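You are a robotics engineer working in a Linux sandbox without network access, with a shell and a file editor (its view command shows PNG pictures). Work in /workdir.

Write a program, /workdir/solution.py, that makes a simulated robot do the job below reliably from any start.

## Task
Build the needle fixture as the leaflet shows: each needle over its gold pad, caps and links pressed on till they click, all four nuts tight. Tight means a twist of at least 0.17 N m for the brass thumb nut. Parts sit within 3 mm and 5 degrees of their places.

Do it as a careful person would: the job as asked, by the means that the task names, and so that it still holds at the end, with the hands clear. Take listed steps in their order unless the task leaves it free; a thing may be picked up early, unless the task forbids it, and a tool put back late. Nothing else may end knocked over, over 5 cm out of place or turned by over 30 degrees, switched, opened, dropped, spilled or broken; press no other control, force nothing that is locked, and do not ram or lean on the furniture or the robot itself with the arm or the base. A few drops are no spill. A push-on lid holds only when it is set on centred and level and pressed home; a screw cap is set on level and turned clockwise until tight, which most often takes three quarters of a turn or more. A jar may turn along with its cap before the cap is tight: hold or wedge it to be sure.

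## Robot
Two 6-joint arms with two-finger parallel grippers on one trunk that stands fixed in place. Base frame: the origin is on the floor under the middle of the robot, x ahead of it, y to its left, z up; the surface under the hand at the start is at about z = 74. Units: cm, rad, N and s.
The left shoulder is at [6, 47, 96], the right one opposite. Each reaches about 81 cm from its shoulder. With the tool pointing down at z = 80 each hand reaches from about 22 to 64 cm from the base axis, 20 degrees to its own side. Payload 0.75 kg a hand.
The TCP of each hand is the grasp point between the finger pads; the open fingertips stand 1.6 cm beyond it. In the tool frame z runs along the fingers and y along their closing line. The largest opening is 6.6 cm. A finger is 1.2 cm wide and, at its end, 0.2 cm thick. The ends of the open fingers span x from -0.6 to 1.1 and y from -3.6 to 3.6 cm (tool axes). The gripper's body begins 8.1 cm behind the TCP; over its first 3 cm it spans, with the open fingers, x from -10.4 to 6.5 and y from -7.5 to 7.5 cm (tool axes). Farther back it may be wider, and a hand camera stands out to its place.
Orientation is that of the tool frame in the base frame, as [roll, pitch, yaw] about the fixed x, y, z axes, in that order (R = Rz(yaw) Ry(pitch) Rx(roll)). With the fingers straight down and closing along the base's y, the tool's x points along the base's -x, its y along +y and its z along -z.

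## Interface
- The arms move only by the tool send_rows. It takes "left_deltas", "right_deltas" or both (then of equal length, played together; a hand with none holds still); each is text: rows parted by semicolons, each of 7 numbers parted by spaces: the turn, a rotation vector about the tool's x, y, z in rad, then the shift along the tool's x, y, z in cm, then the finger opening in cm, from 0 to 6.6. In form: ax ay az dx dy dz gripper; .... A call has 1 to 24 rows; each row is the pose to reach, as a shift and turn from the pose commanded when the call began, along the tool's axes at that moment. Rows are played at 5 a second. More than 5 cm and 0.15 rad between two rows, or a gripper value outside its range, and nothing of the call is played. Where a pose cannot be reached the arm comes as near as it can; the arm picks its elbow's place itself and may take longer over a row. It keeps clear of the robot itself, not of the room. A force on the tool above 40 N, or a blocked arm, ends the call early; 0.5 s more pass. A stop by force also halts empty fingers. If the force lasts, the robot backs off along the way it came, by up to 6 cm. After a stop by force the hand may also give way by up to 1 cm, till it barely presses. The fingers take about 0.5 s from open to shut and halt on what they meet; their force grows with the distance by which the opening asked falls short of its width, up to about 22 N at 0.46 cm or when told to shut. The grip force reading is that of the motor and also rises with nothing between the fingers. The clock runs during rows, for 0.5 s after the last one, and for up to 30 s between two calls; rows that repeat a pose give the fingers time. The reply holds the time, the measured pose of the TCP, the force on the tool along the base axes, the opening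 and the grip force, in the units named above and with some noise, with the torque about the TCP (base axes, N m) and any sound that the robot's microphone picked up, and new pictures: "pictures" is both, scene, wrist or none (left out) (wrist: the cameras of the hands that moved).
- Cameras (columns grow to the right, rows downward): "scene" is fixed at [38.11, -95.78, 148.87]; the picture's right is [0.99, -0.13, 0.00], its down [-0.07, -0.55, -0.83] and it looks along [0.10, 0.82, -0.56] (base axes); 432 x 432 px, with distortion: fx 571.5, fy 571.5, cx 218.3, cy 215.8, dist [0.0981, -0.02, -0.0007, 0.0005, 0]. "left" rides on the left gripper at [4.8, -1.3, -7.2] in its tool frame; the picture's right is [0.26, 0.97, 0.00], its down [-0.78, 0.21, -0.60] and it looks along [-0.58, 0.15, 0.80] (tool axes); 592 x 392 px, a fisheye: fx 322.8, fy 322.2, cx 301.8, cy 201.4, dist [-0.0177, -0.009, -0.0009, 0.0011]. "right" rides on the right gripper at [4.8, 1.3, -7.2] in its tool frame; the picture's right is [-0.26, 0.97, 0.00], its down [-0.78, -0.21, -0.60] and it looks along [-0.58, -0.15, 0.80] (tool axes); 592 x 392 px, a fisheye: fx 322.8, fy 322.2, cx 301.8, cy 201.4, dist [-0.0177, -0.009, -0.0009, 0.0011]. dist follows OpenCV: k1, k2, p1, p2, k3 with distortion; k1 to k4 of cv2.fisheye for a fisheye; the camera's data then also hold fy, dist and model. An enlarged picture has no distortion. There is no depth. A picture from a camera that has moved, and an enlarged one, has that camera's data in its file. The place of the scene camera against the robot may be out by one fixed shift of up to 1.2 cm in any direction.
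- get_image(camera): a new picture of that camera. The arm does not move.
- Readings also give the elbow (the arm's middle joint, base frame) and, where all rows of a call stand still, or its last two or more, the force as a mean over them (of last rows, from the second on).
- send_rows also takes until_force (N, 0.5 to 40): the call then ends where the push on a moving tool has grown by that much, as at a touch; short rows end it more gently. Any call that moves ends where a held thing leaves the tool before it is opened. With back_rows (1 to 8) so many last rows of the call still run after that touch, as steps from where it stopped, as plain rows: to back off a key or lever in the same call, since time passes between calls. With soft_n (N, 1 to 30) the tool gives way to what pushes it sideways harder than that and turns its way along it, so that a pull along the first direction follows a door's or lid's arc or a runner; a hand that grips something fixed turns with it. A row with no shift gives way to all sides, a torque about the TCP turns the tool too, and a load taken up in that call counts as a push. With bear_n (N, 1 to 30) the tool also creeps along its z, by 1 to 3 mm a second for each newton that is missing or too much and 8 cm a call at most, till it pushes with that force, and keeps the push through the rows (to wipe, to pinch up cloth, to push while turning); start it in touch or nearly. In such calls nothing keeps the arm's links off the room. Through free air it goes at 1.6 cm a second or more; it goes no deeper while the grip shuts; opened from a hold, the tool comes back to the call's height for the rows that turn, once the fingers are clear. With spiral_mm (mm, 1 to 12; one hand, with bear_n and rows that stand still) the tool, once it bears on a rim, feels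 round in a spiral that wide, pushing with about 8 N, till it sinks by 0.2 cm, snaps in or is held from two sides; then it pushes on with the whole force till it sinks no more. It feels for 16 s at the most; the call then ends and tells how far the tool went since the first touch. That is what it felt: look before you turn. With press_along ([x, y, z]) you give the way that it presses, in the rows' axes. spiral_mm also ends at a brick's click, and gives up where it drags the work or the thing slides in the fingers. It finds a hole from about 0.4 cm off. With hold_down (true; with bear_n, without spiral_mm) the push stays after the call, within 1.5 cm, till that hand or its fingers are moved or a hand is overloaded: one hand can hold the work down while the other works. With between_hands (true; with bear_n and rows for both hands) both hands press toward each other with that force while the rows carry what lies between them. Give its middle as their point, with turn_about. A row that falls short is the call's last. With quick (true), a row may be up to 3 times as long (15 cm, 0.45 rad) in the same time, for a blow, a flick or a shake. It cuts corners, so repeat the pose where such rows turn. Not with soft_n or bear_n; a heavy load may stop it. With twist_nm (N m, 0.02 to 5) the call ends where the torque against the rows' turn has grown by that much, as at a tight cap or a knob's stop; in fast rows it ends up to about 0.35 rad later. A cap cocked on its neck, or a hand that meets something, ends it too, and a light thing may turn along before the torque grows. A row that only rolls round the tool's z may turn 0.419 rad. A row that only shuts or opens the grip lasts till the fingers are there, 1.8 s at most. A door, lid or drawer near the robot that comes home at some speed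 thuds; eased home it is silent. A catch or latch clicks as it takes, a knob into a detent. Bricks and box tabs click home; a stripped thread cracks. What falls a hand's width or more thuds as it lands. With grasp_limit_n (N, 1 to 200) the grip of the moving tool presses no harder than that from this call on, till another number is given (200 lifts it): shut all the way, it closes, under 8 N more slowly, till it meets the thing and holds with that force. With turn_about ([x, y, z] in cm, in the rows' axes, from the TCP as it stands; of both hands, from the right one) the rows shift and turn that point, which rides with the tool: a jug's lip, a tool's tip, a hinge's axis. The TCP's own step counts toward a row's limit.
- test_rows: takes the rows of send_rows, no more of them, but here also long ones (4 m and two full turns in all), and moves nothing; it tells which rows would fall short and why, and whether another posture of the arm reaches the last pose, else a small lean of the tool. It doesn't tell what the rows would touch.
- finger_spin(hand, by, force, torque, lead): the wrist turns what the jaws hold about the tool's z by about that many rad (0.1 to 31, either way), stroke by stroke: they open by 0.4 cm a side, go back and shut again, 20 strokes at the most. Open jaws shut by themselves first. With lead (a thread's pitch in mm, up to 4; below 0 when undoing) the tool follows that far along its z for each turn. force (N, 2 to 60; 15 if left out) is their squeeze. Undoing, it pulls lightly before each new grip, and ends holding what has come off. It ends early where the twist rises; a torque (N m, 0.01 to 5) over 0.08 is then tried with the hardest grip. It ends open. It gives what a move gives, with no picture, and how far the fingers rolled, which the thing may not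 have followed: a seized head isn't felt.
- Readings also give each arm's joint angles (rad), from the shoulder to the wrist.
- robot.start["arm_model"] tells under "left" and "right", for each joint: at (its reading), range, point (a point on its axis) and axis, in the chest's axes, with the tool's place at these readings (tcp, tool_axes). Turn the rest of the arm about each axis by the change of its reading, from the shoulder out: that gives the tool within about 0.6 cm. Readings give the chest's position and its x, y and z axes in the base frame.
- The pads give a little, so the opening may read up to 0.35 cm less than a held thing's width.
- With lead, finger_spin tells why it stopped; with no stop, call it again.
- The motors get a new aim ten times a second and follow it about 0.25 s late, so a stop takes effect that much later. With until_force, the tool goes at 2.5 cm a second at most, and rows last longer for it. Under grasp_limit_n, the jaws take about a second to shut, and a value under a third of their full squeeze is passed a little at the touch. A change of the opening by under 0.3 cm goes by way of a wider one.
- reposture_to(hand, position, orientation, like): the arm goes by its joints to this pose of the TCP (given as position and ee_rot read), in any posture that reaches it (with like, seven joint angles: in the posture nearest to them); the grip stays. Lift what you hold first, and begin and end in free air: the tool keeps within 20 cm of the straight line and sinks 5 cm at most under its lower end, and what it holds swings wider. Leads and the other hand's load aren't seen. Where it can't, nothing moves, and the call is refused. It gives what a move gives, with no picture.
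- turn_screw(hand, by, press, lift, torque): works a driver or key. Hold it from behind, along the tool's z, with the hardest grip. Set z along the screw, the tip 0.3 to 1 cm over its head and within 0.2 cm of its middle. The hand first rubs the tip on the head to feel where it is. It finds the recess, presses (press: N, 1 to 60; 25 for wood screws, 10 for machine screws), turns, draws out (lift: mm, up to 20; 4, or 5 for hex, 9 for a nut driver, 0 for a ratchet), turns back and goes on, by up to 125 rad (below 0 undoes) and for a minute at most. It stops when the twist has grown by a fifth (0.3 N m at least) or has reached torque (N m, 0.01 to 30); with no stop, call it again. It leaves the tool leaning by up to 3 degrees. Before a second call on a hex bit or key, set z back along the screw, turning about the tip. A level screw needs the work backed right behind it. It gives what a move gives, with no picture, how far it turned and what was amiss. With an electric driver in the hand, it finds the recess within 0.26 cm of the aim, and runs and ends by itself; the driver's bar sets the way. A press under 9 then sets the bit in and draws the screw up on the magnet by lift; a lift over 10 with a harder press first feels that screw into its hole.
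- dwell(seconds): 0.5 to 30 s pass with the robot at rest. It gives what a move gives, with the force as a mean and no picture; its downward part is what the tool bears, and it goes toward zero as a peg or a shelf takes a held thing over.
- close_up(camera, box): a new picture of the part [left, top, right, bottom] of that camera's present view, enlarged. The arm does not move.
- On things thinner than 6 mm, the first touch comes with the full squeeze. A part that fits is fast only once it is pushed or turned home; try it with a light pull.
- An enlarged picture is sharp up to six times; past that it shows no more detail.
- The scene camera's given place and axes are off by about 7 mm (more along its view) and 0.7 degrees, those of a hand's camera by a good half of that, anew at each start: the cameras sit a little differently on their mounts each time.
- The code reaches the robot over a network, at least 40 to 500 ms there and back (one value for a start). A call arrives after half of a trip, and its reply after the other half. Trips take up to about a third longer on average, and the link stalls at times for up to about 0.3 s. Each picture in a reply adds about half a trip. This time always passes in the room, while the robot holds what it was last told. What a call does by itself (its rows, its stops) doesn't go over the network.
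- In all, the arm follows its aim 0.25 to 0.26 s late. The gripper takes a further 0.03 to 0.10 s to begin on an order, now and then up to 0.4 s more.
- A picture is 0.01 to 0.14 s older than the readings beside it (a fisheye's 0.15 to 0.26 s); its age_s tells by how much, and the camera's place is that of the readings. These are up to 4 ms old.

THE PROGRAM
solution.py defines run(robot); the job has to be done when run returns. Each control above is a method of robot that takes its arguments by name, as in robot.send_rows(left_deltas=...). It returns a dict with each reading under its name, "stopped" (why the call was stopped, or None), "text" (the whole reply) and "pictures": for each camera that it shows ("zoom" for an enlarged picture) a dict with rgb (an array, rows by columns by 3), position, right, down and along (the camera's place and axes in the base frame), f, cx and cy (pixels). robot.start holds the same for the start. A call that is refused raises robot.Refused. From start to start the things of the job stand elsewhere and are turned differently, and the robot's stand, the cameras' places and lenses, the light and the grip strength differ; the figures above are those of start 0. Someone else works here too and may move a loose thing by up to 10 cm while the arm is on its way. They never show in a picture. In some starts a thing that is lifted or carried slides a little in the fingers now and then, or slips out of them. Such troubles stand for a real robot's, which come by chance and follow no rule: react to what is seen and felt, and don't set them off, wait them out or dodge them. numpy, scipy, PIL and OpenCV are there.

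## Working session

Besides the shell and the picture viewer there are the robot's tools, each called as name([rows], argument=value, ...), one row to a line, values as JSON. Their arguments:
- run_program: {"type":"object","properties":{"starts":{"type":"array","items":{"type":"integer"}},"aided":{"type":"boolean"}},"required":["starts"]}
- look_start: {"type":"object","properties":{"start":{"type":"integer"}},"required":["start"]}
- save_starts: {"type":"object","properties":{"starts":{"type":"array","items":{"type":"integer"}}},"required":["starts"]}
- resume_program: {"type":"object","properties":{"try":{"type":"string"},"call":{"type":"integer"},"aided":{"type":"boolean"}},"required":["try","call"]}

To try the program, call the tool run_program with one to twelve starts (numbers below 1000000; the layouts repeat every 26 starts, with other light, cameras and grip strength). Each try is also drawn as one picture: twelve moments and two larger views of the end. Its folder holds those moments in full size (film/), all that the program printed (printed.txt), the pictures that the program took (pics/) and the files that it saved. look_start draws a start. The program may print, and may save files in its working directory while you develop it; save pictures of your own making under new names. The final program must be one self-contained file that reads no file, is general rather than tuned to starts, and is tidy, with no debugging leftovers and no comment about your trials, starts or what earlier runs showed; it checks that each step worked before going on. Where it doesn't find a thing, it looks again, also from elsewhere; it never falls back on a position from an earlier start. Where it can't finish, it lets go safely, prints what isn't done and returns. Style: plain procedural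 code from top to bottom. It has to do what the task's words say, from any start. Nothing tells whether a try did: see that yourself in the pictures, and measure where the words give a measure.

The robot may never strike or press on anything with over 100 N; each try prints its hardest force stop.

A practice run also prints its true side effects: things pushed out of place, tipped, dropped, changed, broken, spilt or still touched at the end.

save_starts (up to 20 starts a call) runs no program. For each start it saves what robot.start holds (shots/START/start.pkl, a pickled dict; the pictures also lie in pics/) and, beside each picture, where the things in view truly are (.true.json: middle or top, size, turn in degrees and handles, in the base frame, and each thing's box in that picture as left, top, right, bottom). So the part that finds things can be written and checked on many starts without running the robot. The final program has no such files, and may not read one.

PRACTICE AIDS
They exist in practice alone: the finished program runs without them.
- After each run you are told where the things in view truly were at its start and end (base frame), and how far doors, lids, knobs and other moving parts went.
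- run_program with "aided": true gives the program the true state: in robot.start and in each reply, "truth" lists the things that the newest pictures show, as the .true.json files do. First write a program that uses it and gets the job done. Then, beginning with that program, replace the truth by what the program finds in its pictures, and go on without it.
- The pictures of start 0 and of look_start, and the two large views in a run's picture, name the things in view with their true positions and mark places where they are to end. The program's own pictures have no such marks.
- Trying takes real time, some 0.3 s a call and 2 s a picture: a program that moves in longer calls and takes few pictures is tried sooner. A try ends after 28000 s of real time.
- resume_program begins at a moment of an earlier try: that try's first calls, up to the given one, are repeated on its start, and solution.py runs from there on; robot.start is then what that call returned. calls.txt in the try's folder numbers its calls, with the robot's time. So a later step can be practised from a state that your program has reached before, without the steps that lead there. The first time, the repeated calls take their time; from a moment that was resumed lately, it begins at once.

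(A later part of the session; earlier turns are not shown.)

```bash
cd /workdir; cat src/00_head.py src/03_parts.py src/04_steps.py src/05_dots.py src/10_geom.py src/20_arm.py
```

```text
"""Builds the needle fixture.  Lengths are in cm and angles in rad."""
from functools import cache
from itertools import product

import cv2
import numpy as np
from numpy.linalg import inv
from scipy import fft
from scipy.spatial import cKDTree
from scipy.spatial.transform import Rotation

# The arms.
JOINTS = [0, 1, 3, 4, 5, 6]
OPEN = 6.6
TIP_IN_TOOL = (0.3, 0.0, 1.6)
LAG_LOW = np.array([-2.5, -0.66, -13.0, -3.0, -4.0, -2.5]) / 1000
LAG_HIGH = np.array([2.5, -0.1, -3.0, 3.0, 3.0, 2.5]) / 1000
STIFFNESS = 28500
ERROR_SPREAD = np.array([0.015, 0.01, 0.02, 0.05, 0.05, 0.05, 0.7, 0.7, 0.7, 0.006, 0.006, 0.006,
                         0.7, 0.7, 0.4, 0.006, 0.006, 0.003, 0.004, 0.006, 0.006])
ARM_NOISE = np.repeat([0.02, 0.001], 3)
# One finger, from the middle of its tip's inner edge: its outline, and solids that hold it.
FINGER_OUTLINE = [[0.495, 0.018, 0.018], [-0.495, 0.0, -0.018], [0.486, 0.175, 0.049],
                  [1.123, 1.51, -3.1], [-1.601, 0.307, -3.1]]
FINGER_HULLS = [
    [[0.5, 0, 0], [-0.5, 0, 0], [0.5, 0.18, 0.05], [-0.5, 0.18, 0.05], [1.35, 0.4, -4.2], [1.35, 2.0, -4.2],
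     [-2.0, 0.4, -4.2], [-2.0, 2.0, -4.2]],
    [[1.5, 0.4, -4.2], [1.5, 3.0, -4.2], [-2.0, 0.4, -4.2], [-2.0, 3.0, -4.2], [2.0, 0.4, -7.5], [2.0, 3.0, -7.5],
     [-3.0, 0.6, -7.5], [-3.0, 3.0, -7.5]],
]
# Points on the gripper's body and its camera.
HAND_BODY = [[x, y * side, z] for side in (-1, 1) for x, y, z in (
    (-10.4, 2, -11), (-7, 2, -9.7), (-3, 7.5, -9.7), (0, 7.5, -9.7), (2.5, 7.5, -9.7), (0, 4, -9.0), (6.5, 2.8, -8.5),
    (3.5, 2.8, -7.3), (0, 7.5, -12.7))]

# The pictures: the least slope of an edge, and the merits from which a part is likely and sure.
EDGE_SLOPE = 0.6
LIKELY = 0.52
SURE = 0.66

# The bench and the base.
TABLE = 74.0
PLATE_TOP = TABLE + 1.1
PLATE_HALF = np.array([7.5, 10.0])
CARRY = TABLE + 10
OWN_STAND = 24.0
# Distance, angle ahead of the fingers, lean, turn and roll of the views that measure an arm.
CALIBRATION_VIEWS = [(34, 0.55, 0.1, 0.0, 0.0), (28, 0.5, 0.15, -0.6, 0.2), (25, 0.3, 0.5, -0.3, -0.2),
                     (30, 0.15, 0.6, 0.2, 0.1), (26, 0.5, 0.1, 0.5, -0.2), (38, 0.75, -0.1, 0.2, 0.0),
                     (25, 0.6, 0.0, -0.1, 0.0), (30, 0.4, 0.3, 0.4, 0.0), (30, 0.4, 0.3, -0.4, 0.0),
                     (34, 0.3, 0.5, 0.0, 0.0)]
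# Places round the base over which the table is searched.
SURVEY = [(-6, 14), (8, 14), (8, 27), (-6, 27), (-20, 27), (-20, 14),
          (-20, 0), (-20, -14), (-20, -27), (-6, -27), (8, -27), (8, -14), (-6, -14)]
# The map of the table: its corner, its size in cells, and the heights at which it tells what is solid.
MAP_LOW = np.array([18.0, -62.0])
MAP_SIZE = (280, 496)
CELL = 0.25
LEVELS = np.arange(1.0, 15.0)

# The parts.  A solid is (x, y, bottom, top, radius) or (x, y, bottom, top, half along x, half along y);
# a mark is an outline on one: (x, y, z, radius) or (x, y, z, half along x, half along y).
# "period" is the turn about z after which a part looks the same; "rests" are (roll, pitch, height) as it may lie.
QUARTER = np.pi / 2
SHAPES = {
    "nest": {"colour": "blue", "count": 1, "period": np.pi, "rests": [(0, 0, 0)],
             "solids": [(0, 0, 0, 1.24, 4.75, 2.83), (5.6, 0, 0, 1.24, 0.935), (-5.6, 0, 0, 1.24, 0.935)],
             "marks": [(0, 0, 1.24, 4.35, 2.5), (5.6, 0, 1.24, 0.33), (-5.6, 0, 1.24, 0.33)]},
    "board": {"colour": "red", "count": 1, "period": 2 * np.pi, "rests": [(0, 0, 0)],
              "solids": [(0, 0, 0, 0.16, 4.3, 2.39), (0, -0.9, 0.16, 1.64, 1.09, 0.735)],
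              "marks": [(x, 1.6, 0.17, 0.295) for x in (-3, -1, 1, 3)]},
    "cap": {"colour": "white", "count": 2, "period": 0, "rests": [(0, 0, 0), (0, 2.04, 0), (0, np.pi, 0)],
            "solids": [(0, 0, 0, 0.25, 1.6), (0, 0, 0.25, 1.68, 0.785)], "marks": []},
    "pillar": {"colour": "steel", "count": 4, "period": 0, "rests": [(0, 0, 0), (0, QUARTER, 0)],
               "solids": [(0, 0, 0.07, 2.33, 0.79), (0, 0, 0, 2.4, 0.72)], "marks": [(0, 0, 2.4, 0.37), (0, 0, 0, 0.37)]},
    "nut": {"colour": "brass", "count": 4, "period": 0, "rests": [(0, 0, 0), (0, QUARTER, 0), (0, np.pi, 0)],
            "solids": [(0, 0, 0.82, 1.85, 1.19), (0, 0, 0, 0.82, 0.82)],
            "marks": [(0, 0, 1.93, 1.07), (0, 0, 1.93, 0.335), (0, 0, 0, 0.335)]},
}
for COLOUR in ("red", "black"):
    SHAPES[COLOUR + " link"] = {
        "colour": COLOUR, "count": 1, "period": np.pi, "rests": [(0, 0, 0), (QUARTER, 0, 0), (np.pi, 0, 0)], "marks": [],
        "solids": [(0, 0, 1.13, 3.07, 1.47, 0.53), (0.95, 0, 0, 1.13, 0.15), (-0.95, 0, 0, 1.13, 0.15)]}
for COLOUR, LENGTH in (("red", 8.1), ("yellow", 7.02), ("green", 7.02), ("black", 8.1)):
    SHAPES[COLOUR + " arm"] = {
        "colour": COLOUR, "count": 1, "period": 2 * np.pi,
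        "rests": [(0, -0.16, 0), (0, 0, 0.9), (QUARTER, 0.07, 0), (0, -0.55, 0)],
        "solids": [(0, 0, 0, 0.89, 0.895), ((LENGTH + 0.85) / 2, 0, 0.02, 0.86, (LENGTH - 0.85) / 2, 0.285),
                   (LENGTH - 0.28, 0, -1.19, 0.02, 0.09)],
        "marks": [(0, 0, 0.89, 0.34), (0, 0, 0, 0.34)]}
# Ranges of log(red / green), log(blue / green) and log(brightness) for each colour.
COLOURS = {
    "red": [(0.4, 3), (-0.15, 0.6), (3, 6)], "yellow": [(-0.05, 0.35), (-2, -0.3), (3.5, 6)],
    "brass": [(-0.05, 0.4), (-2, -0.25), (3.5, 6)], "green": [(-2, -0.35), (-0.8, -0.08), (3, 6)],
    "blue": [(-0.7, -0.2), (0.1, 0.7), (4.4, 6)], "black": [(-0.25, 0.1), (-0.1, 0.3), (0, 4.7)],
    "white": [(-0.15, 0.08), (-0.08, 0.15), (5.0, 6)], "steel": [(-0.25, 0.1), (-0.1, 0.3), (4.0, 6)],
}
RANDOM = np.random.default_rng(0)

# The base, in its own axes, from the top of its plate.
STUDS = [(5.2, y) for y in (7.2, 2.4, -2.4, -7.2)]
PINS = [(-3, y) for y in (5.6, -5.6)]
SOCKETS = [(-6.2, y) for y in (8.75, 6.85, -6.85, -8.75)]
ARM_YAWS = [np.arctan2(pad - y, -1.4 - x) for (x, y), pad in zip(STUDS, (3, 1, -1, -3))]
BASE = {"solids": [(0, 0, -1.1, 0, *PLATE_HALF)] + [(*at, 0, 4.0, 0.3) for at in STUDS] + [(*at, 0, 2.2, 0.3) for at in PINS]
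        + [(*at, 0, 1.15, 0.55) for at in SOCKETS]
        + [(x + 3 * np.cos(yaw), y + 3 * np.sin(yaw), 0, 3.25, 0.75) for (x, y), yaw in zip(STUDS, ARM_YAWS)]}
# The leaflet's steps: a part, its x, y, z and yaw on the base, and how far over that it first touches.
STEPS = ([("nest", (-3, 0, 0, QUARTER), 2.2), ("board", (-3, 0, 1.0, -QUARTER), 0.25)]
         + [("cap", (*at, 1.24, 0), 1.0) for at in PINS]
         + [("red link", (-6.2, 7.8, 0, QUARTER), 1.15), ("black link", (-6.2, -7.8, 0, QUARTER), 1.15)]
         + [("pillar", (*at, 0, 0), 4.0) for at in STUDS]
         + [(colour + " arm", (*at, 2.4, yaw), 1.6)
            for colour, at, yaw in zip(("red", "yellow", "green", "black"), STUDS, ARM_YAWS)]
         + [("nut", (*at, 3.3, 0), 0.7) for at in STUDS])
SNAPS = ("cap", "red link", "black link")
NUT_TWIST = 0.21

# Ways to hold a part: where the pads touch, where the fingertips then are (across and past that), the widths along
# y and z there, the hand's headings, its largest lean, its rolls, and a cost; from 5 on the part can't be fitted so.
# For reach, the hand may come at some with a skew (a roll and a turn); the part squares up as the fingers shut.
ROUND = np.arange(24) * np.pi / 12
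ALONG = np.array([0, np.pi])
SIDES = np.arange(4) * QUARTER
SQUARE = [(0, 0)]
TURNED = SQUARE + [(0, way * turn) for way in (-1, 1) for turn in (0.25, 0.5, 0.75)]
SKEWED = TURNED + [(turn, 0) for _, turn in TURNED[1:]]
GRIPS = {
    "nest": [((x, 0, 0.75), (0, 0.45), (5.66, 0), ALONG, 0.8, [0], SQUARE, abs(x) / 4) for x in (0, -2.4, 2.4)],
    "board": [((0, -0.9, 1.1), (0, 0.5), (1.47, 0), ALONG, 0.9, [0], TURNED, 0),
              ((0, -0.9, 1.1), (0, 0.5), (2.18, 0), ALONG + QUARTER, 0.9, [0], SQUARE, 0.5)],
    "cap": [((0, 0, 1.15), (0, 0.45), (1.57, 0), ROUND, 0.9, [0], SQUARE, 0),
            ((0, 0, 0.12), (0, 0.3), (3.2, 0), ROUND, 3.2, [0], SQUARE, 7)],
    "pillar": [((0, 0, 1.7), (0, 0.6), (1.58, 0), ROUND, 2.5, [0], SQUARE, 0),
               ((0, 0, 1.8), (0, 0.2), (1.58, 0), ROUND, 0.9, [0], SQUARE, 14)],
    "nut": [((0, 0, 1.3), (0.33, 1.0), (2.38, 0), ROUND, 0, [0], SQUARE, 0),
            ((0, 0, 1.35), (0, 0.6), (2.38, 0), ROUND, 3.2, [0], SQUARE, 5),
            ((0, 0, 1.35), (0, 0.25), (2.38, 0), ROUND, 0.9, [0], SQUARE, 14)],
    "link": [((0, 0, 2.4), (0, 0.5), (1.08, 0), ALONG, 0.9, [0], TURNED, 0),
             ((0, 0, 2.2), (0, 0.4), (2.98, 0), ALONG + QUARTER, 3.2, [0], SQUARE, 1)],
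    "arm": [((0, 0, 0.55), (0, 0.3), (1.79, 0), np.pi + np.array([0, -0.4, 0.4]), 0.9, [0], SQUARE, 0),
            ((0, 0, 0.55), (0, 0.3), (1.79, 0), [0, -0.4, 0.4], 0.9, [0], SQUARE, 5),
            ((0, 0, 0.44), (0, 0.2), (1.79, 0.89), ALONG, 0.9, SIDES[1:], SQUARE, 5),
            ((2.0, 0, 0.44), (0, 0.25), (0.57, 0.84), ALONG, 0.9, SIDES, SKEWED, 7),
            ((4.5, 0, 0.44), (0, 0.25), (0.57, 0.84), ALONG, 0.9, SIDES, SKEWED, 7)],
    "socket": [((0, 0, 0.7), (0, 0.4), (1.1, 0), ROUND, 0.9, [0], SQUARE, 0)],
}
# How a held part may have moved: its slide along the fingers, the spread of x, y, z, pitch and swivel, and a doubt.
SLIDES = [(0.0, (0.12, 0.04, 0.0, 0.0, 0.05), 0.0), (0.1, (0.15, 0.04, 0.25, 0.0, 0.05), 0.05),
          (0.6, (0.2, 0.04, 0.25, 0.0, 0.05), 0.06), (0.1, (0.25, 0.04, 0.25, 0.12, 0.15), 0.09)]
# Solder dots printed on the base, in hundredths of a cm from its middle.
DOTS = np.reshape([
    -689, 462, -615, -29, -600, -382, -572, 622, -565, 133, -556, 20, -545, -93, -532, 502, -515,
    -110, -512, 50, -482, -11, -473, -237, -472, -544, -466, 940, -465, -344, -435, 48, -422, -695,
    -416, 62, -406, -455, -390, -572, -378, 778, -357, -866, -342, -4, -336, -800, -333, 382, -329,
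    121, -328, -354, -326, -456, -319, -375, -304, -839, -304, -623, -298, 792, -295, -28, -255,
    703, -245, 26, -231, 538, -219, -186, -213, -940, -205, -396, -204, 410, -199, 435, -198, -252,
    -197, -732, -185, 304, -162, -364, -152, -137, -152, -567, -138, 844, -122, -550, -113, 59,
    -110, -909, -95, -464, -87, 850, -81, 132, -63, 6, -49, -297, -46, -940, -33, 27, -15, 93, -15,
    -819, 4, -610, 20, -640, 43, -719, 45, -611, 54, 247, 78, -238, 82, 118, 85, 200, 87, 292, 87,
    -480, 88, 775, 115, 332, 116, 622, 121, -793, 127, -554, 127, -408, 128, -281, 131, -453, 139,
    230, 145, 586, 153, -371, 157, -107, 178, 372, 182, 310, 187, -584, 202, -354, 261, -441, 274,
    -906, 281, 409, 321, -747, 333, 732, 335, 476, 335, -210, 336, 142, 337, -37, 354, 419, 382,
    -197, 392, 556, 403, 895, 409, -719, 411, -400, 413, -750, 415, 303, 418, -98, 420, 589, 422,
    63, 454, -394, 466, -596, 467, -533, 481, 706, 483, -757, 483, 532, 534, -628, 545, 877, 551,
    -20, 569, -638, 574, -299, 591, 306, 596, 551, 599, 448, 605, -529, 619, 388, 622, 548, 648,
    592, 652, 801, 674, 941,
], (-1, 2)) / 100
DOTS = np.c_[DOTS, np.zeros(len(DOTS))]


# ---------------------------------------------------------------- geometry

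def rot(vector):
    return cv2.Rodrigues(np.asarray(vector, float))[0]


def rot_z(angle):
    return rot([0, 0, angle])


def rot_vector(R):
    return Rotation.from_matrix(R).as_rotvec()


def frame(p=(0, 0, 0), R=None):
    T = np.eye(4)
    T[:3, 3] = p
    if R is not None:
        T[:3, :3] = R
    return T


def flat_frame(x, y, z, yaw=0.0):
    return frame((x, y, z), rot_z(yaw))


def step_frame(x):
    """The frame that shifts by x[:3] and turns by x[3:6]."""
    return frame(x[:3], rot(x[3:6]))


def frame_step(T):
    return np.r_[T[:3, 3], rot_vector(T[:3, :3])]


def shifted(T, shift):
    return frame(T[:3, 3] + shift, T[:3, :3])


def raised(T, height):
    return shifted(T, np.array([0, 0, height]))


def apply(T, points):
    return np.asarray(points, float) @ T[:3, :3].T + T[:3, 3]


def yaw_of(T):
    return np.arctan2(T[1, 0], T[0, 0])


def lean_of(T):
    return np.arccos(np.clip(T[2, 2], -1, 1))


def wrap(angle):
    return (angle + np.pi) % (2 * np.pi) - np.pi


def squared_up(R):
    u, _, v = np.linalg.svd(np.asarray(R, float))
    return u @ v


def blend(A, B, t):
    turn = rot_vector(A[:3, :3].T @ B[:3, :3])
    return frame(A[:3, 3] + t * (B[:3, 3] - A[:3, 3]), A[:3, :3] @ rot(t * turn))


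def hand_frame(tip, yaw=0.0, lean=0.0):
    """Fingertips at tip, pointing down and leaning forward along the heading yaw."""
    return frame(tip, rot_z(yaw) @ rot([0, -lean, 0]) @ np.diag([-1.0, 1.0, -1.0]))


def solve(residual, x, scale, rounds=4, step=1e-5):
    """Least squares on residual(x) = (misses, priors), trusting misses over scale less; gives x and its information."""
    x = np.array(x, float)
    for _ in range(rounds):
        misses, priors = residual(x)
        r = np.r_[misses, priors]
        weight = np.r_[1 / np.sqrt(1 + (misses / scale) ** 2), np.ones(len(priors))]
        J = np.array([(np.concatenate(residual(x + step * e)) - r) * weight / step for e in np.eye(len(x))]).T
        x = x - np.linalg.lstsq(J, r * weight, rcond=None)[0]
    return x, J.T @ J


# ---------------------------------------------------------------- arm model

def new_arm(robot, side):
    start = robot.start
    model = start["arm_model"][side]
    chest = np.array(start["chest position"], float)
    axes = np.array(model["axis"], float)[JOINTS]
    tool = frame(np.array(model["tcp"]) + chest, squared_up(np.transpose(model["tool_axes"])))
    picture = start["pictures"][side]
    arm = {
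        "side": side, "sign": 1 if side == "left" else -1,
        "zero": np.array(model["at"])[JOINTS], "range": np.array(model["range"])[JOINTS],
        "points": np.array(model["point"])[JOINTS] + chest,
        "axes": axes / np.linalg.norm(axes, axis=1, keepdims=True),
        "tool": tool, "aim": tool, "q": np.array(model["at"])[JOINTS], "grip": OPEN,
        "lens": {key: picture[key] for key in ("f", "fy", "cx", "cy", "dist", "model")},
        "size": picture["rgb"].shape[1::-1],
        "mounts": [inv(tool) @ picture_frame(picture)],
        "errors": np.zeros(len(ERROR_SPREAD)), "sights": [],
        "width": OPEN, "held": None, "adrift": True, "clicked": False,
    }
    arm["mount"] = arm["mounts"][0]
    arm["tip"] = inv(arm["mount"]) @ frame(TIP_IN_TOOL)
    return arm


def picture_frame(picture):
    axes = np.transpose([picture["right"], picture["down"], picture["along"]])
    return frame(picture["position"], squared_up(axes))


def forward(arm, q):
    """The tool's frame as the motors read it, and its Jacobian."""
    R, t = np.eye(3), np.zeros(3)
    axes, points = np.empty((6, 3)), np.empty((6, 3))
    for j, turn in enumerate(q - arm["zero"]):
        axis, point = arm["axes"][j], arm["points"][j]
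        axes[j], points[j] = R @ axis, R @ point + t
        Q = rot(axis * turn)
        t, R = t + R @ (point - Q @ point), R @ Q
    T = frame(t, R) @ arm["tool"]
    return T, np.r_[np.cross(axes, T[:3, 3] - points).T, axes.T]


def true_camera(arm, q, errors=None):
    """The camera's true frame: joint offsets, sag, the camera's mount and the arm's foot."""
    e = arm["errors"] if errors is None else errors
    T, J = forward(arm, q + e[:6])
    sag = J @ (np.r_[0, e[17:21], 0] * J[2] / 30)
    T = frame(T[:3, 3] + sag[:3], rot(sag[3:]) @ T[:3, :3])
    lean = rot([e[15], e[16], 0])
    shoulder = arm["points"][1]
    return frame(shoulder - lean @ shoulder + e[12:15], lean) @ T @ step_frame(e[6:12]) @ arm["mount"]


def true_tip(arm, q=None):
    """The frame midway between the fingertips, with the tool's axes."""
    return true_camera(arm, arm["q"] if q is None else q) @ arm["tip"]


def rough_joints(arm, tips):
    """Joint readings, elbow up, for any number of fingertip frames, from the lengths of the links."""
    e = arm["errors"]
    tools = tips @ inv(step_frame(e[6:12]) @ arm["mount"] @ arm["tip"])
    shoulder, elbow, wrist = arm["points"][[1, 2, 4]]
    upper, fore, hand = np.linalg.norm([elbow - shoulder, wrist - elbow, arm["tool"][:3, 3] - wrist], axis=1)
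    x, y, z = np.moveaxis(tools[..., :3, 3] - tools[..., :3, 2] * hand - shoulder - e[12:15], -1, 0)
    span = np.sqrt(x * x + y * y + z * z)
    bend = np.arccos(np.clip((span ** 2 - upper ** 2 - fore ** 2) / (2 * upper * fore), -1, 1))
    tilt = np.arccos(z / span) - np.arctan2(fore * np.sin(bend), upper + fore * np.cos(bend))
    offset = np.arccos((elbow - shoulder)[2] / upper) - arm["zero"][1]
    heading = np.arctan2(y, x)
    side = np.stack([-np.sin(heading), np.cos(heading), 0 * x], axis=-1)
    sine = np.sin(tilt + bend)
    along = np.stack([sine * np.cos(heading), sine * np.sin(heading), np.cos(tilt + bend)], axis=-1)
    along, side, up = [(v[..., None] * tools[..., :3, :3]).sum(axis=-2) for v in (along, side, np.cross(along, side))]
    return np.stack([heading * arm["axes"][0, 2], tilt - offset, bend + offset,
                     arm["sign"] * np.arctan2(-side[..., 2], -up[..., 2]), np.arccos(np.clip(along[..., 2], -1, 1)),
                     arm["sign"] * np.arctan2(-along[..., 1], -along[..., 0])], axis=-1) - e[:6]


def read_joints(arm, T, q):
    """Joint angles near q at which the motors read the tool frame T."""
    for _ in range(3):
        T0, J = forward(arm, q)
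        q = q + np.linalg.solve(J, np.r_[T[:3, 3] - T0[:3, 3], rot_vector(T[:3, :3] @ T0[:3, :3].T)])
    return q


def joints_for(arm, tip, near=None):
    """Joint readings that truly put the fingertips at the frame tip, or None."""
    q = rough_joints(arm, tip) if near is None else near
    for _ in range(12 if margin_of(arm, q) > -0.3 else 0):
        T = true_tip(arm, q)
        tool, J = forward(arm, q)
        turn = rot_vector(tip[:3, :3] @ T[:3, :3].T)
        shift = tip[:3, 3] - T[:3, 3] - np.cross(turn, T[:3, 3] - tool[:3, 3])
        change = np.linalg.lstsq(J, np.r_[shift, turn], rcond=None)[0]
        q = q + change * min(1.0, 0.3 / (np.abs(change).max() + 1e-9))
        if np.abs(change).max() < 1e-4:
            return q
    return None


def margin_of(arm, q):
    """How far the joints are from their stops and from a straight elbow or wrist, in rad."""
    if q is None:
        return -1.0
    low = np.maximum(arm["range"][:, 0] + 0.08, [-9, -9, 0.55, -1.9, 0.3, -9])
    high = np.minimum(arm["range"][:, 1] - [0, 0.01, 0, 0, 0.05, 0.08], [9, 9, 9, 1.9, 9, 9])
    return np.minimum(q - low, high - q).min(axis=-1)


# ---------------------------------------------------------------- moving

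def take_reply(arm, reply):
    side = arm["side"]
    tool = frame(reply[side + "_position"], Rotation.from_euler("xyz", reply[side + "_ee_rot"]).as_matrix())
    q = np.array(reply[side + "_joint angles"])[JOINTS]
    T, J = forward(arm, q)
    miss = np.r_[tool[:3, 3] - T[:3, 3], rot_vector(tool[:3, :3] @ T[:3, :3].T), np.zeros(6)]
    weight = np.repeat([100, 1500, 1000, 1000], 3)
    arm["q"] = q + np.linalg.lstsq(np.r_[J, np.eye(6)] * weight[:, None], miss * weight, rcond=None)[0]
    arm["width"] = reply[side + "_grip_width"]
    arm["clicked"] |= "snap" in reply["text"] or "click" in reply["text"]
    arm["reply"] = reply  #D
    if reply["stopped"]:
        arm.update(aim=forward(arm, lead(arm, arm["q"], 0))[0], adrift=True)


def lead(arm, q, way):
    """The command that makes the joints pass q against friction; way runs from -1 to 1 for each."""
    lag = (LAG_LOW + LAG_HIGH) / 2 + way * (LAG_HIGH - LAG_LOW) / 2
    lag[1] *= abs(forward(arm, q)[1][2, 1])
    return q + lag


def send(robot, arm, steps, grips, **options):
    """Sends rows of a shift and a turn each; gives the reason if the call stopped early."""
    rows = [np.r_[step[3:].round(3), step[:3].round(2), round(float(grip), 2)] for step, grip in zip(steps, grips)]
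    text = ";".join(" ".join("%.3f" % value for value in row) for row in rows)
    reply = robot.send_rows(**{arm["side"] + "_deltas": text}, pictures="none", **options)
    arm["aim"] = arm["aim"] @ frame(rows[-1][3:6], rot(rows[-1][:3]))
    arm["grip"] = rows[-1][6]
    take_reply(arm, reply)
    return reply["stopped"]


def play(robot, arm, commands, grip=None):
    """Sends joint commands, with more rows before the first if that is far off."""
    poses = [forward(arm, q)[0] for q in commands]
    gap = frame_step(inv(arm["aim"]) @ poses[0])
    count = int(max(np.linalg.norm(gap[:3]) / 4.5, np.linalg.norm(gap[3:]) / 0.14)) + 1
    poses = [blend(arm["aim"], poses[0], i / count) for i in range(1, count)] + poses
    for first in range(0, len(poses), 24):
        steps = [frame_step(inv(arm["aim"]) @ pose) for pose in poses[first:first + 24]]
        stopped = send(robot, arm, steps, [arm["grip"] if grip is None else grip] * len(steps))
        if stopped:
            raise RuntimeError(stopped)


def take_command(robot, arm, q):
    """Commands a pose outright, so that the rows that follow start from a known one."""
    T = forward(arm, lead(arm, q, 0))[0]
    angles = Rotation.from_matrix(T[:3, :3]).as_euler("xyz")
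    reply = robot.reposture_to(hand=arm["side"], position=T[:3, 3].tolist(), orientation=angles.tolist(),
                               like=np.insert(q, 2, 0).tolist())
    arm.update(aim=T, adrift=False)
    take_reply(arm, reply)


def commands_along(arm, path, stride, swing=0.13):
    """Rows through the joint path, no longer than stride (cm) and swing (rad)."""
    out = []
    for a, b in zip(path, path[1:]):
        frames = [forward(arm, a + (b - a) * t)[0] for t in np.linspace(0, 1, 5)]
        steps = np.array([frame_step(inv(A) @ B) for A, B in zip(frames, frames[1:])])
        shift, turn = np.linalg.norm(steps[:, :3], axis=1).max(), np.linalg.norm(steps[:, 3:], axis=1).max()
        count = int(np.ceil(max(4 * shift / stride, 4 * turn / swing, 1e-6)))
        way = np.clip((b - a) / 0.002, -1, 1)
        out += [lead(arm, a + (b - a) * (i + 1) / count, way) for i in range(count)]
    return out


def follow(robot, arm, path, stride=4.0, grip=None):
    """Moves from where the arm is through the joint path, and eases off at its end."""
    commands = commands_along(arm, [arm["q"]] + list(path), stride)
    eased = (commands[-1] + lead(arm, path[-1], 0)) / 2
    play(robot, arm, commands + [commands[-1], eased], grip)
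```

```bash
cd /workdir; cat src/30_camera.py src/40_calibrate.py src/45_start.py
```

```text
# ---------------------------------------------------------------- pictures

def project(view, points):
    """Pixels of points given in the frame in which view["frame"] is the camera."""
    T = view["frame"]
    X = (np.atleast_2d(points) - T[:3, 3]) @ T[:3, :3]
    if view.get("model") == "fisheye":
        radius = np.hypot(X[:, 0], X[:, 1]) + 1e-9
        angle = np.arctan2(radius, X[:, 2])
        bent = np.polyval(np.r_[view["dist"][::-1], 1], np.minimum(angle, 1.3) ** 2) * angle
        plane = X[:, :2] * (bent / radius)[:, None]
    else:
        plane = X[:, :2] / np.maximum(X[:, 2:], 1e-3)
    return plane * [view["f"], view.get("fy", view["f"])] + [view["cx"], view["cy"]]


def seen_from(view, T):
    return dict(view, frame=T)


def inside(view, pixels, border=4):
    height, width = view["rgb"].shape[:2]
    return (pixels.min(axis=-1) > border) & (pixels[..., 0] < width - border) & (pixels[..., 1] < height - border)


def sample(image, pixels):
    pixels = np.clip(pixels, -1e4, 1e4).astype(np.float32)
    return cv2.remap(image, pixels[..., 0], pixels[..., 1], cv2.INTER_LINEAR, borderMode=cv2.BORDER_REPLICATE)


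def look(robot, arm, points=None, least=50):
    """A picture from the hand's camera, enlarged to hold the given points."""
    if points is None:
        picture = robot.get_image(camera=arm["side"])["pictures"][arm["side"]]
    else:
        pixels = project(dict(arm["lens"], frame=true_camera(arm, arm["q"])), points)
        size = np.array(arm["size"])
        pixels = np.clip(pixels, 0, size)
        half = np.clip(np.ptp(pixels, axis=0).max() / 2, least, size.min() / 2 - 1)
        middle = np.clip((pixels.min(axis=0) + pixels.max(axis=0)) / 2, half, size - half)
        box = np.r_[middle - half, middle + half].round().astype(int).tolist()
        picture = robot.close_up(camera=arm["side"], box=box)["pictures"]["zoom"]
    read = picture_frame(picture)
    if len(arm["mounts"]) < 8:
        arm["mounts"].append(inv(forward(arm, arm["q"])[0]) @ read)
        arm["mount"] = frame(np.median([T[:3, 3] for T in arm["mounts"]], axis=0),
                             squared_up(sum(T[:3, :3] for T in arm["mounts"])))
    arm["q"] = read_joints(arm, read @ inv(arm["mount"]), arm["q"])
    return new_view(picture, arm, true_camera(arm, arm["q"]))


def new_view(picture, arm, camera):
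    view = {key: picture[key] for key in ("rgb", "f", "fy", "cx", "cy", "dist", "model") if key in picture}
    view.update(read=picture_frame(picture), q=arm["q"], frame=camera, tip=arm["tip"], width=arm["width"])
    view["clear"] = clear_of_fingers(view)
    return view


def finger_points(points, side, width):
    return np.array(points) * [1, side, 1] + [0, side * width / 2, 0]


def clear_of_fingers(view):
    """For each pixel, the angle to the nearest finger or border of the picture."""
    mask = np.zeros(view["rgb"].shape[:2], np.uint8)
    own = seen_from(view, inv(view["tip"]))
    for side in (-1, 1):
        for hull in FINGER_HULLS:
            corners = finger_points(hull, side, view["width"])
            cloud = corners[:, None] + np.linspace(0, 1, 6)[:, None, None, None] * (corners - corners[:, None])
            pixels = np.clip(project(own, cloud.reshape(-1, 3)), -4000, 4000)
            cv2.fillConvexPoly(mask, cv2.convexHull(pixels.astype(np.int32)), 1)
    mask[[0, -1]] = mask[:, [0, -1]] = 1
    return cv2.distanceTransform(1 - mask, cv2.DIST_L2, 3) / view["f"]


def shown(view, pixels, margin=0.012):
    return sample(view["clear"], pixels if pixels.ndim == 3 else pixels[None]).reshape(pixels.shape[:-1]) > margin


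def softened(view, blur):
    return cv2.GaussianBlur(view["rgb"].astype(np.float32), (0, 0), blur)


def cut_out(view, centre, radius, scale):
    """The view turned to centre and cut to radius around it, at scale pixels a cm."""
    eye = view["frame"][:3, 3]
    distance = np.linalg.norm(centre - eye)
    along = (centre - eye) / distance
    down = np.cross(along, view["frame"][:3, 0])
    down /= np.linalg.norm(down)
    half = int(radius * scale)
    cut = {"frame": frame(eye, np.c_[np.cross(down, along), down, along]), "f": scale * distance, "cx": half, "cy": half}
    v, u = np.mgrid[-half:half + 1, -half:half + 1] / scale
    pixels = project(view, apply(cut["frame"], np.c_[u.ravel(), v.ravel(), np.full(u.size, distance)]))
    pixels = pixels.reshape(u.shape + (2,))
    shrink = np.linalg.norm(pixels[half, half + 1] - pixels[half, half])
    cut["rgb"] = sample(softened(view, 0.3 + 0.4 * shrink), pixels)
    cut["clear"] = sample(view["clear"], pixels)
    cut["clear"][[0, -1]] = cut["clear"][:, [0, -1]] = 0
    return dict(cut, smooth=softened(cut, 0.7), least=view.get("least", 0.8))


def from_above(view, low, high, z, scale):
    """The picture laid on the level plane at z; rows run along x and columns along y."""
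    x, y = np.meshgrid(np.arange(low[0], high[0], 1 / scale), np.arange(low[1], high[1], 1 / scale), indexing="ij")
    pixels = project(view, np.c_[x.ravel(), y.ravel(), np.full(x.size, z)]).reshape(x.shape + (2,))
    return sample(view["rgb"], pixels), pixels


def line(a, b, spacing=0.15, trim=0.06):
    """Points along an edge, each with its direction."""
    a, b = np.array(a, float), np.array(b, float)
    length = np.linalg.norm(b - a)
    t = np.linspace(trim / length, 1 - trim / length, max(2, int(length / spacing)))[:, None]
    return np.c_[a + (b - a) * t, np.tile((b - a) / length, (len(t), 1))]


def find_edges(view, edges, reach):
    """For each model point, the best edge in the picture within reach pixels across it."""
    pixels = project(view, edges[:, :3])
    along = project(view, edges[:, :3] + 0.01 * edges[:, 3:]) - pixels
    along /= np.linalg.norm(along, axis=1, keepdims=True) + 1e-12
    across = np.c_[-along[:, 1], along[:, 0]]
    offsets = np.arange(-reach - 2, reach + 2.1, 0.5)
    spots = pixels[:, None] + offsets[:, None] * across[:, None]
    profile = sum(sample(view["smooth"], spots + k * along[:, None]) for k in (-1.5, 0, 1.5)) / 3
    slope = np.linalg.norm(profile[:, 4:] - profile[:, :-4], axis=2) / np.sqrt(40 + profile[:, 2:-2].mean(axis=2))
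    offsets, middle = offsets[3:-3], slope[:, 1:-1]
    peak = (middle >= slope[:, 2:]) & (middle > slope[:, :-2])
    best = (np.sqrt(middle) * peak * np.exp(-0.5 * (offsets / reach) ** 2)).argmax(axis=1)
    rows = np.arange(len(best))
    before, top, after = slope[rows, best], slope[rows, best + 1], slope[rows, best + 2]
    offset = offsets[best] + 0.25 * (after - before) / (2 * top - before - after + 1e-6) * peak[rows, best]
    found = peak[rows, best] & (top > EDGE_SLOPE) & inside(view, pixels)
    return pixels + offset[:, None] * across, across, found


# ---------------------------------------------------------------- the base as a measure

def find_dots(view, scale=30):
    """Bright dots on the blue plate, for a view whose frame is given in the base's axes."""
    low, high = -PLATE_HALF - 1.5, PLATE_HALF + 1.5
    image, pixels = from_above(view, low, high, 0, scale)
    light = image[..., 0] * np.float32(0.6) + image[..., 1] * np.float32(0.4)
    blob = cv2.GaussianBlur(light, (0, 0), 1.5) - cv2.GaussianBlur(light, (0, 0), 3.5)
    light = cv2.GaussianBlur(light, (0, 0), 1.2)
    ring = cv2.circle(np.zeros((13, 13), np.uint8), (6, 6), 6, 1, 1)
    ground = cv2.medianBlur(image, 15).astype(int)
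    dot = ((blob == cv2.dilate(blob, np.ones((5, 5)))) & (blob > 2) & (light - cv2.dilate(light, ring) > 6)
           & (ground[..., 2] > ground[..., 0] + 15) & inside(view, pixels))
    i, j = np.nonzero(dot[1:-1, 1:-1])
    i, j = i + 1, j + 1
    di = (blob[i + 1, j] - blob[i - 1, j]) / (4 * blob[i, j] - 2 * blob[i + 1, j] - 2 * blob[i - 1, j] + 1e-6)
    dj = (blob[i, j + 1] - blob[i, j - 1]) / (4 * blob[i, j] - 2 * blob[i, j + 1] - 2 * blob[i, j - 1] + 1e-6)
    points = np.c_[low[0] + (i + di) / scale, low[1] + (j + dj) / scale, np.zeros(len(i))]
    return points, project(view, points)


def match_dots(points, slack, turns, scales):
    """The pairs of seen and printed dots that most agree on one shift."""
    best = (np.zeros(0, int), np.zeros(0, int))
    middle = points.mean(axis=0)
    for turn in turns:
        for scale in scales:
            shifts = (DOTS[None] - (scale * (points - middle) @ rot_z(turn).T + middle)[:, None])[..., :2]
            i, j = np.nonzero(np.abs(shifts).max(axis=2) < slack)
            if len(i) <= len(best[0]):
                continue
            tree = cKDTree(shifts[i, j])
            agree = tree.query_ball_point(tree.data[tree.query_ball_point(tree.data, 0.13, return_length=True).argmax()], 0.16)
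            if len(agree) > len(best[0]):
                best = (i[agree], j[agree])
    return best


def sight_plate(view, plate, rough=False):
    """The camera's frame in the base's axes, measured from the dots, with its information; or None."""
    prior = T = inv(plate) @ view["frame"]
    spread = np.repeat([2.0, 0.08] if rough else [0.5, 0.01], 3)
    points, pixels = find_dots(seen_from(view, T))
    if len(points) < 6:
        return None
    if rough:
        i, j = match_dots(points, 3.0, np.radians(np.arange(-9, 9.1, 1.5)), (0.92, 0.96, 1.0, 1.04, 1.08))
    else:
        i, j = match_dots(points, 0.7, np.radians([0, -1, 1]), (1.0,))
    for tolerance in (0.3, 0.2, 0.12, 0.08) if rough else (0.15, 0.08):
        if len(i) < 6:
            return None

        def miss(x):
            moved = T @ step_frame(x)
            error = project(seen_from(view, moved), DOTS[j]) - pixels[i]
            return error.ravel() / 0.3, frame_step(inv(prior) @ moved) / spread

        x, information = solve(miss, np.zeros(6), 30 * tolerance, rounds=5)
        T = T @ step_frame(x)
        points, pixels = find_dots(seen_from(view, T)) if rough else (points, pixels)
        if not len(points):
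            return None
        gaps = np.linalg.norm(project(seen_from(view, T), DOTS)[None] - pixels[:, None], axis=2)
        size = view["f"] / np.linalg.norm(points - T[:3, 3], axis=1)
        i = np.nonzero(gaps.min(axis=1) < tolerance * size)[0]
        j = gaps.argmin(axis=1)[i]
    if len(i) < (18 if rough else 7):
        return None
    return {"frame": T, "information": information, "count": len(i), "read": view["read"], "q": view["q"]}


def refit(bench, arm, move_plate):
    """Fits the arm's errors, and the base's place if asked, to all the arm's sights of the base."""
    plate = bench["plate"]
    sights = arm["sights"][:12] + arm["sights"][12:][-12:]
    joints = [read_joints(arm, s["read"] @ inv(arm["mount"]), s["q"]) for s in sights]
    weights = [np.linalg.cholesky(inv(inv(s["information"]) + np.diag(ARM_NOISE ** 2))).T for s in sights]
    count = len(ERROR_SPREAD)

    def placed(x):
        return plate @ flat_frame(x[count], x[count + 1], 0, x[count + 2])

    def miss(x):
        parts = []
        for sight, q, weight in zip(sights, joints, weights):
            where = placed(x) if sight["plate"] is plate else sight["plate"]
            parts.append(weight @ frame_step(inv(where @ sight["frame"]) @ true_camera(arm, q, x[:count])))
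        return np.concatenate(parts), np.r_[x[:count] / ERROR_SPREAD, x[count:] / (3.0 if move_plate else 1e-4)]

    x, _ = solve(miss, np.r_[arm["errors"], 0, 0, 0], 8.0, rounds=4 if len(sights) < 5 else 2)
    arm["errors"] = x[:count]
    plate[:] = placed(x)
    arm["reach"] = upright_reach(arm, plate[:3, 3])


def find_plate(views):
    """The base's rough frame: the place and turn at which a plate covers the most blue."""
    low, high, scale = np.array([20, -50]), np.array([85, 50]), 2
    blue = 0
    for view in views:
        image, pixels = from_above(view, low, high, PLATE_TOP, scale)
        r, g, b = image.astype(int).transpose(2, 0, 1)
        blue = blue + shown(view, pixels) * np.where((b > 1.6 * r + 10) & (b > 1.15 * g), 1.0, -0.4)
    blue = np.clip(blue, -0.4, 1).astype(np.float32)
    best = (0.3, None)
    for yaw in np.radians(np.arange(-88, 90, 4)):
        x, y = np.mgrid[-30:31, -30:31] / scale
        local = np.abs(np.stack([x, y], axis=2) @ rot_z(yaw)[:2, :2])
        within = (local < PLATE_HALF).all(axis=2)
        rim = (local < PLATE_HALF + 1.5).all(axis=2) & ~within
        score = cv2.filter2D(blue, -1, ((within * 1.0 - rim) / within.sum()).astype(np.float32))
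        if score.max() > best[0]:
            i, j = np.unravel_index(score.argmax(), score.shape)
            best = (score.max(), flat_frame(low[0] + i / scale, low[1] + j / scale, PLATE_TOP, yaw))
    return best[1]


def plate_corners(plate, extra=0.0, z=0.0):
    x, y = PLATE_HALF + extra
    return apply(plate, [[x, y, z], [-x, y, z], [-x, -y, z], [x, -y, z]])


# ---------------------------------------------------------------- the fingers as a measure

def measure_fingers(arm, view):
    """Finds the fingertips' frame against the camera from the outline of the open fingers."""
    view = dict(view, smooth=softened(view, 0.8))
    edges = []
    for side in (-1, 1):
        near, far, outer, back, front = finger_points(FINGER_OUTLINE, side, view["width"])
        edges += [line(near, far, 0.06), line(outer, (outer + back) / 2, 0.08), line(far, front, 0.12)]
    edges = np.concatenate(edges)
    nominal = inv(frame(TIP_IN_TOOL)) @ arm["mount"]
    dark = cv2.GaussianBlur(np.log(view["smooth"].mean(axis=2) + 10), (0, 0), 3.0)
    centres = np.array([finger_points([[0, 0.3, -1.0]], np.sign(e[1]), view["width"])[0] for e in edges])

    def contrast(shift):
        own = seen_from(view, shifted(nominal, shift))
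        pixels = project(own, edges[:, :3])
        along = project(own, edges[:, :3] + 0.01 * edges[:, 3:]) - pixels
        across = along[:, ::-1] * [-1, 1] / np.linalg.norm(along, axis=1, keepdims=True)
        across *= np.sign(((pixels - project(own, centres)) * across).sum(axis=1))[:, None]
        sides = sample(dark, np.array([pixels + 5 * across, pixels - 5 * across]))
        return np.clip(sides[0] - sides[1], -0.7, 0.7).mean()

    grid = np.mgrid[-1.2:1.3:0.2, -1.0:1.1:0.2, -1.5:1.6:0.25].reshape(3, -1).T
    T = shifted(nominal, max(grid, key=contrast))
    for reach in (14, 8, 4, 2):
        pixels, across, found = find_edges(seen_from(view, T), edges, reach)

        def miss(x):
            moved = step_frame(x) @ T
            error = ((project(seen_from(view, moved), edges[found, :3]) - pixels[found]) * across[found]).sum(axis=1)
            off = np.r_[moved[:3, 3] - nominal[:3, 3], rot_vector(moved[:3, :3] @ nominal[:3, :3].T)]
            return error, off / np.repeat([0.6, 0.005], 3)

        x, _ = solve(miss, np.zeros(6), reach / 4)
        share = (np.abs(miss(x)[0]) < 1.0).sum() / len(edges)
        T = step_frame(x) @ T
    if share > 0.6:
        arm["tip"] = inv(T)
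    return share > 0.6


# ---------------------------------------------------------------- getting about

def heading_to(arm, point):
    offset = np.asarray(point)[:2] - arm["points"][1, :2]
    return np.arctan2(offset[1], offset[0])


def reach_to(arm, point):
    return np.linalg.norm(np.asarray(point)[:2] - arm["points"][1, :2])


def viewpoint(arm, target, distance, ahead, lean=0.0, turn=0.0, roll=0.0):
    """The fingertips' frame from which the camera sees target so far off, at an angle ahead of the fingers."""
    hand = hand_frame((0, 0, 0), heading_to(arm, target) + turn, lean) @ frame(R=rot([roll, 0, 0]))
    camera = inv(arm["tip"])[:3, 3]
    way = np.array([-np.sin(ahead), -camera[1] / 10, np.cos(ahead)])
    return shifted(hand, target - hand[:3, :3] @ (camera + distance * way))


def straight_path(arm, q, tip):
    """Joint angles along the straight line from where q puts the fingertips to the frame tip."""
    start, path = true_tip(arm, q), []
    step = frame_step(inv(start) @ tip)
    count = int(max(np.linalg.norm(step[:3]) / 2.5, np.linalg.norm(step[3:]) / 0.2)) + 1
    for t in np.linspace(0, 1, count + 1)[1:]:
        q = joints_for(arm, blend(start, tip, t), q)
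        if margin_of(arm, q) < -0.25:
            raise RuntimeError("out of the %s arm's reach" % arm["side"])
        path.append(q)
    return path


def glide(robot, arm, tip, stride=2.5, grip=None):
    follow(robot, arm, straight_path(arm, arm["q"], tip), stride, grip)


def lifted(tip):
    return raised(tip, max(0.0, CARRY - tip[2, 3]))


def move_over(robot, arm, tip, grip=None):
    """Goes up, across and down to tip."""
    path = straight_path(arm, arm["q"], lifted(true_tip(arm)))
    if arm["adrift"]:
        follow(robot, arm, path)
        take_command(robot, arm, arm["q"])
        path = [arm["q"]]
    ends = [path[-1], joints_for(arm, lifted(tip))]
    if ends[1] is None:
        raise RuntimeError("out of the %s arm's reach" % arm["side"])
    for t in np.linspace(0, 1, int(np.abs(ends[1] - ends[0]).max() / 0.5) + 2)[1:-1]:
        q = ends[0] + t * (ends[1] - ends[0])
        higher = joints_for(arm, lifted(true_tip(arm, q)), q)
        path.append(higher if margin_of(arm, higher) > 0 else q)
    follow(robot, arm, path + [ends[1]] + straight_path(arm, ends[1], tip), 4.0, grip)


def home_of(arm):
    place = np.array([28, 38 * arm["sign"], 98])
    return hand_frame(place, heading_to(arm, place))


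def send_home(robot, arms):
    for arm in arms:
        if np.linalg.norm((true_tip(arm) - home_of(arm))[:3, 3]) > 5:
            move_over(robot, arm, home_of(arm))
            arm["adrift"] = True


def call_on(robot, bench, arm):
    """Gets the other arm out of this one's way."""
    send_home(robot, [other for other in bench["arms"] if other is not arm])
    return arm


def nearest_arm(bench, point):
    return min(bench["arms"], key=lambda arm: reach_to(arm, point))


def view_from(robot, arm, target, distance, ahead, lean=0.0, turn=0.0, roll=0.0):
    """Takes the camera to a viewpoint, leaning further if it is out of reach."""
    for more in np.radians([0, 8, 16, 24, 32, 40, 48]):
        tip = viewpoint(arm, target, distance, ahead, lean + more, turn, roll)
        tip = lifted(tip)
        if margin_of(arm, joints_for(arm, tip)) > 0.02:
            move_over(robot, arm, tip, OPEN)
            return True
    return False


# ---------------------------------------------------------------- finding the base, and each arm's errors

def start_view(robot, arm):
    picture = robot.start["pictures"][arm["side"]]
    return new_view(picture, arm, picture_frame(picture))


def add_sight(bench, arm, view, rough=False):
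    sight = sight_plate(view, bench["plate"], rough)
    if sight is not None:
        arm["sights"].append(dict(sight, plate=bench["plate"]))
    return sight


def locate_base(robot, bench, arm, guess):
    """Finds the base near guess by its colour and then by its dots."""
    for distance, lean, turn in ((36, 0.0, 0.0), (32, 0.3, -0.4), (40, 0.2, 0.4)):
        if not view_from(robot, arm, guess, distance, 0.55, lean, turn):
            continue
        plate = find_plate([look(robot, arm)])
        if plate is None:
            continue
        guess = plate[:3, 3]
        view = look(robot, arm, plate_corners(plate))
        for turn in np.radians([0, 15, -15, 180, 90, -90]):
            sight = sight_plate(view, plate @ frame(R=rot_z(turn)), rough=True)
            if sight is not None:
                seen = view["frame"] @ inv(sight["frame"])
                bench["plate"] = flat_frame(seen[0, 3], seen[1, 3], PLATE_TOP, yaw_of(seen))
                arm["sights"].append(dict(sight, plate=bench["plate"]))
                refit(bench, arm, True)
                return True
    return False


def calibrate(robot, bench, arm, move_plate, count):
    """Looks at the base from several sides and fits the arm's errors to what is seen; gives the views that counted."""
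    views = []
    for pose in CALIBRATION_VIEWS:
        if len(views) < count and view_from(robot, arm, bench["plate"][:3, 3], *pose):
            view = look(robot, arm, plate_corners(bench["plate"], -1.0))
            if add_sight(bench, arm, view, rough=len(arm["sights"]) < 3) or add_sight(bench, arm, view, rough=True):
                views.append(view)
                refit(bench, arm, move_plate)
    return views


def look_down(robot, arm, target, turn=0.0):
    """A wide picture of the table round target, or None if the arm can't get over it."""
    target = np.r_[target[:2], TABLE]
    if not view_from(robot, arm, target, 34, 0.33, 0.0, turn):
        return None
    return dict(look(robot, arm, [target], least=140), target=target)
```

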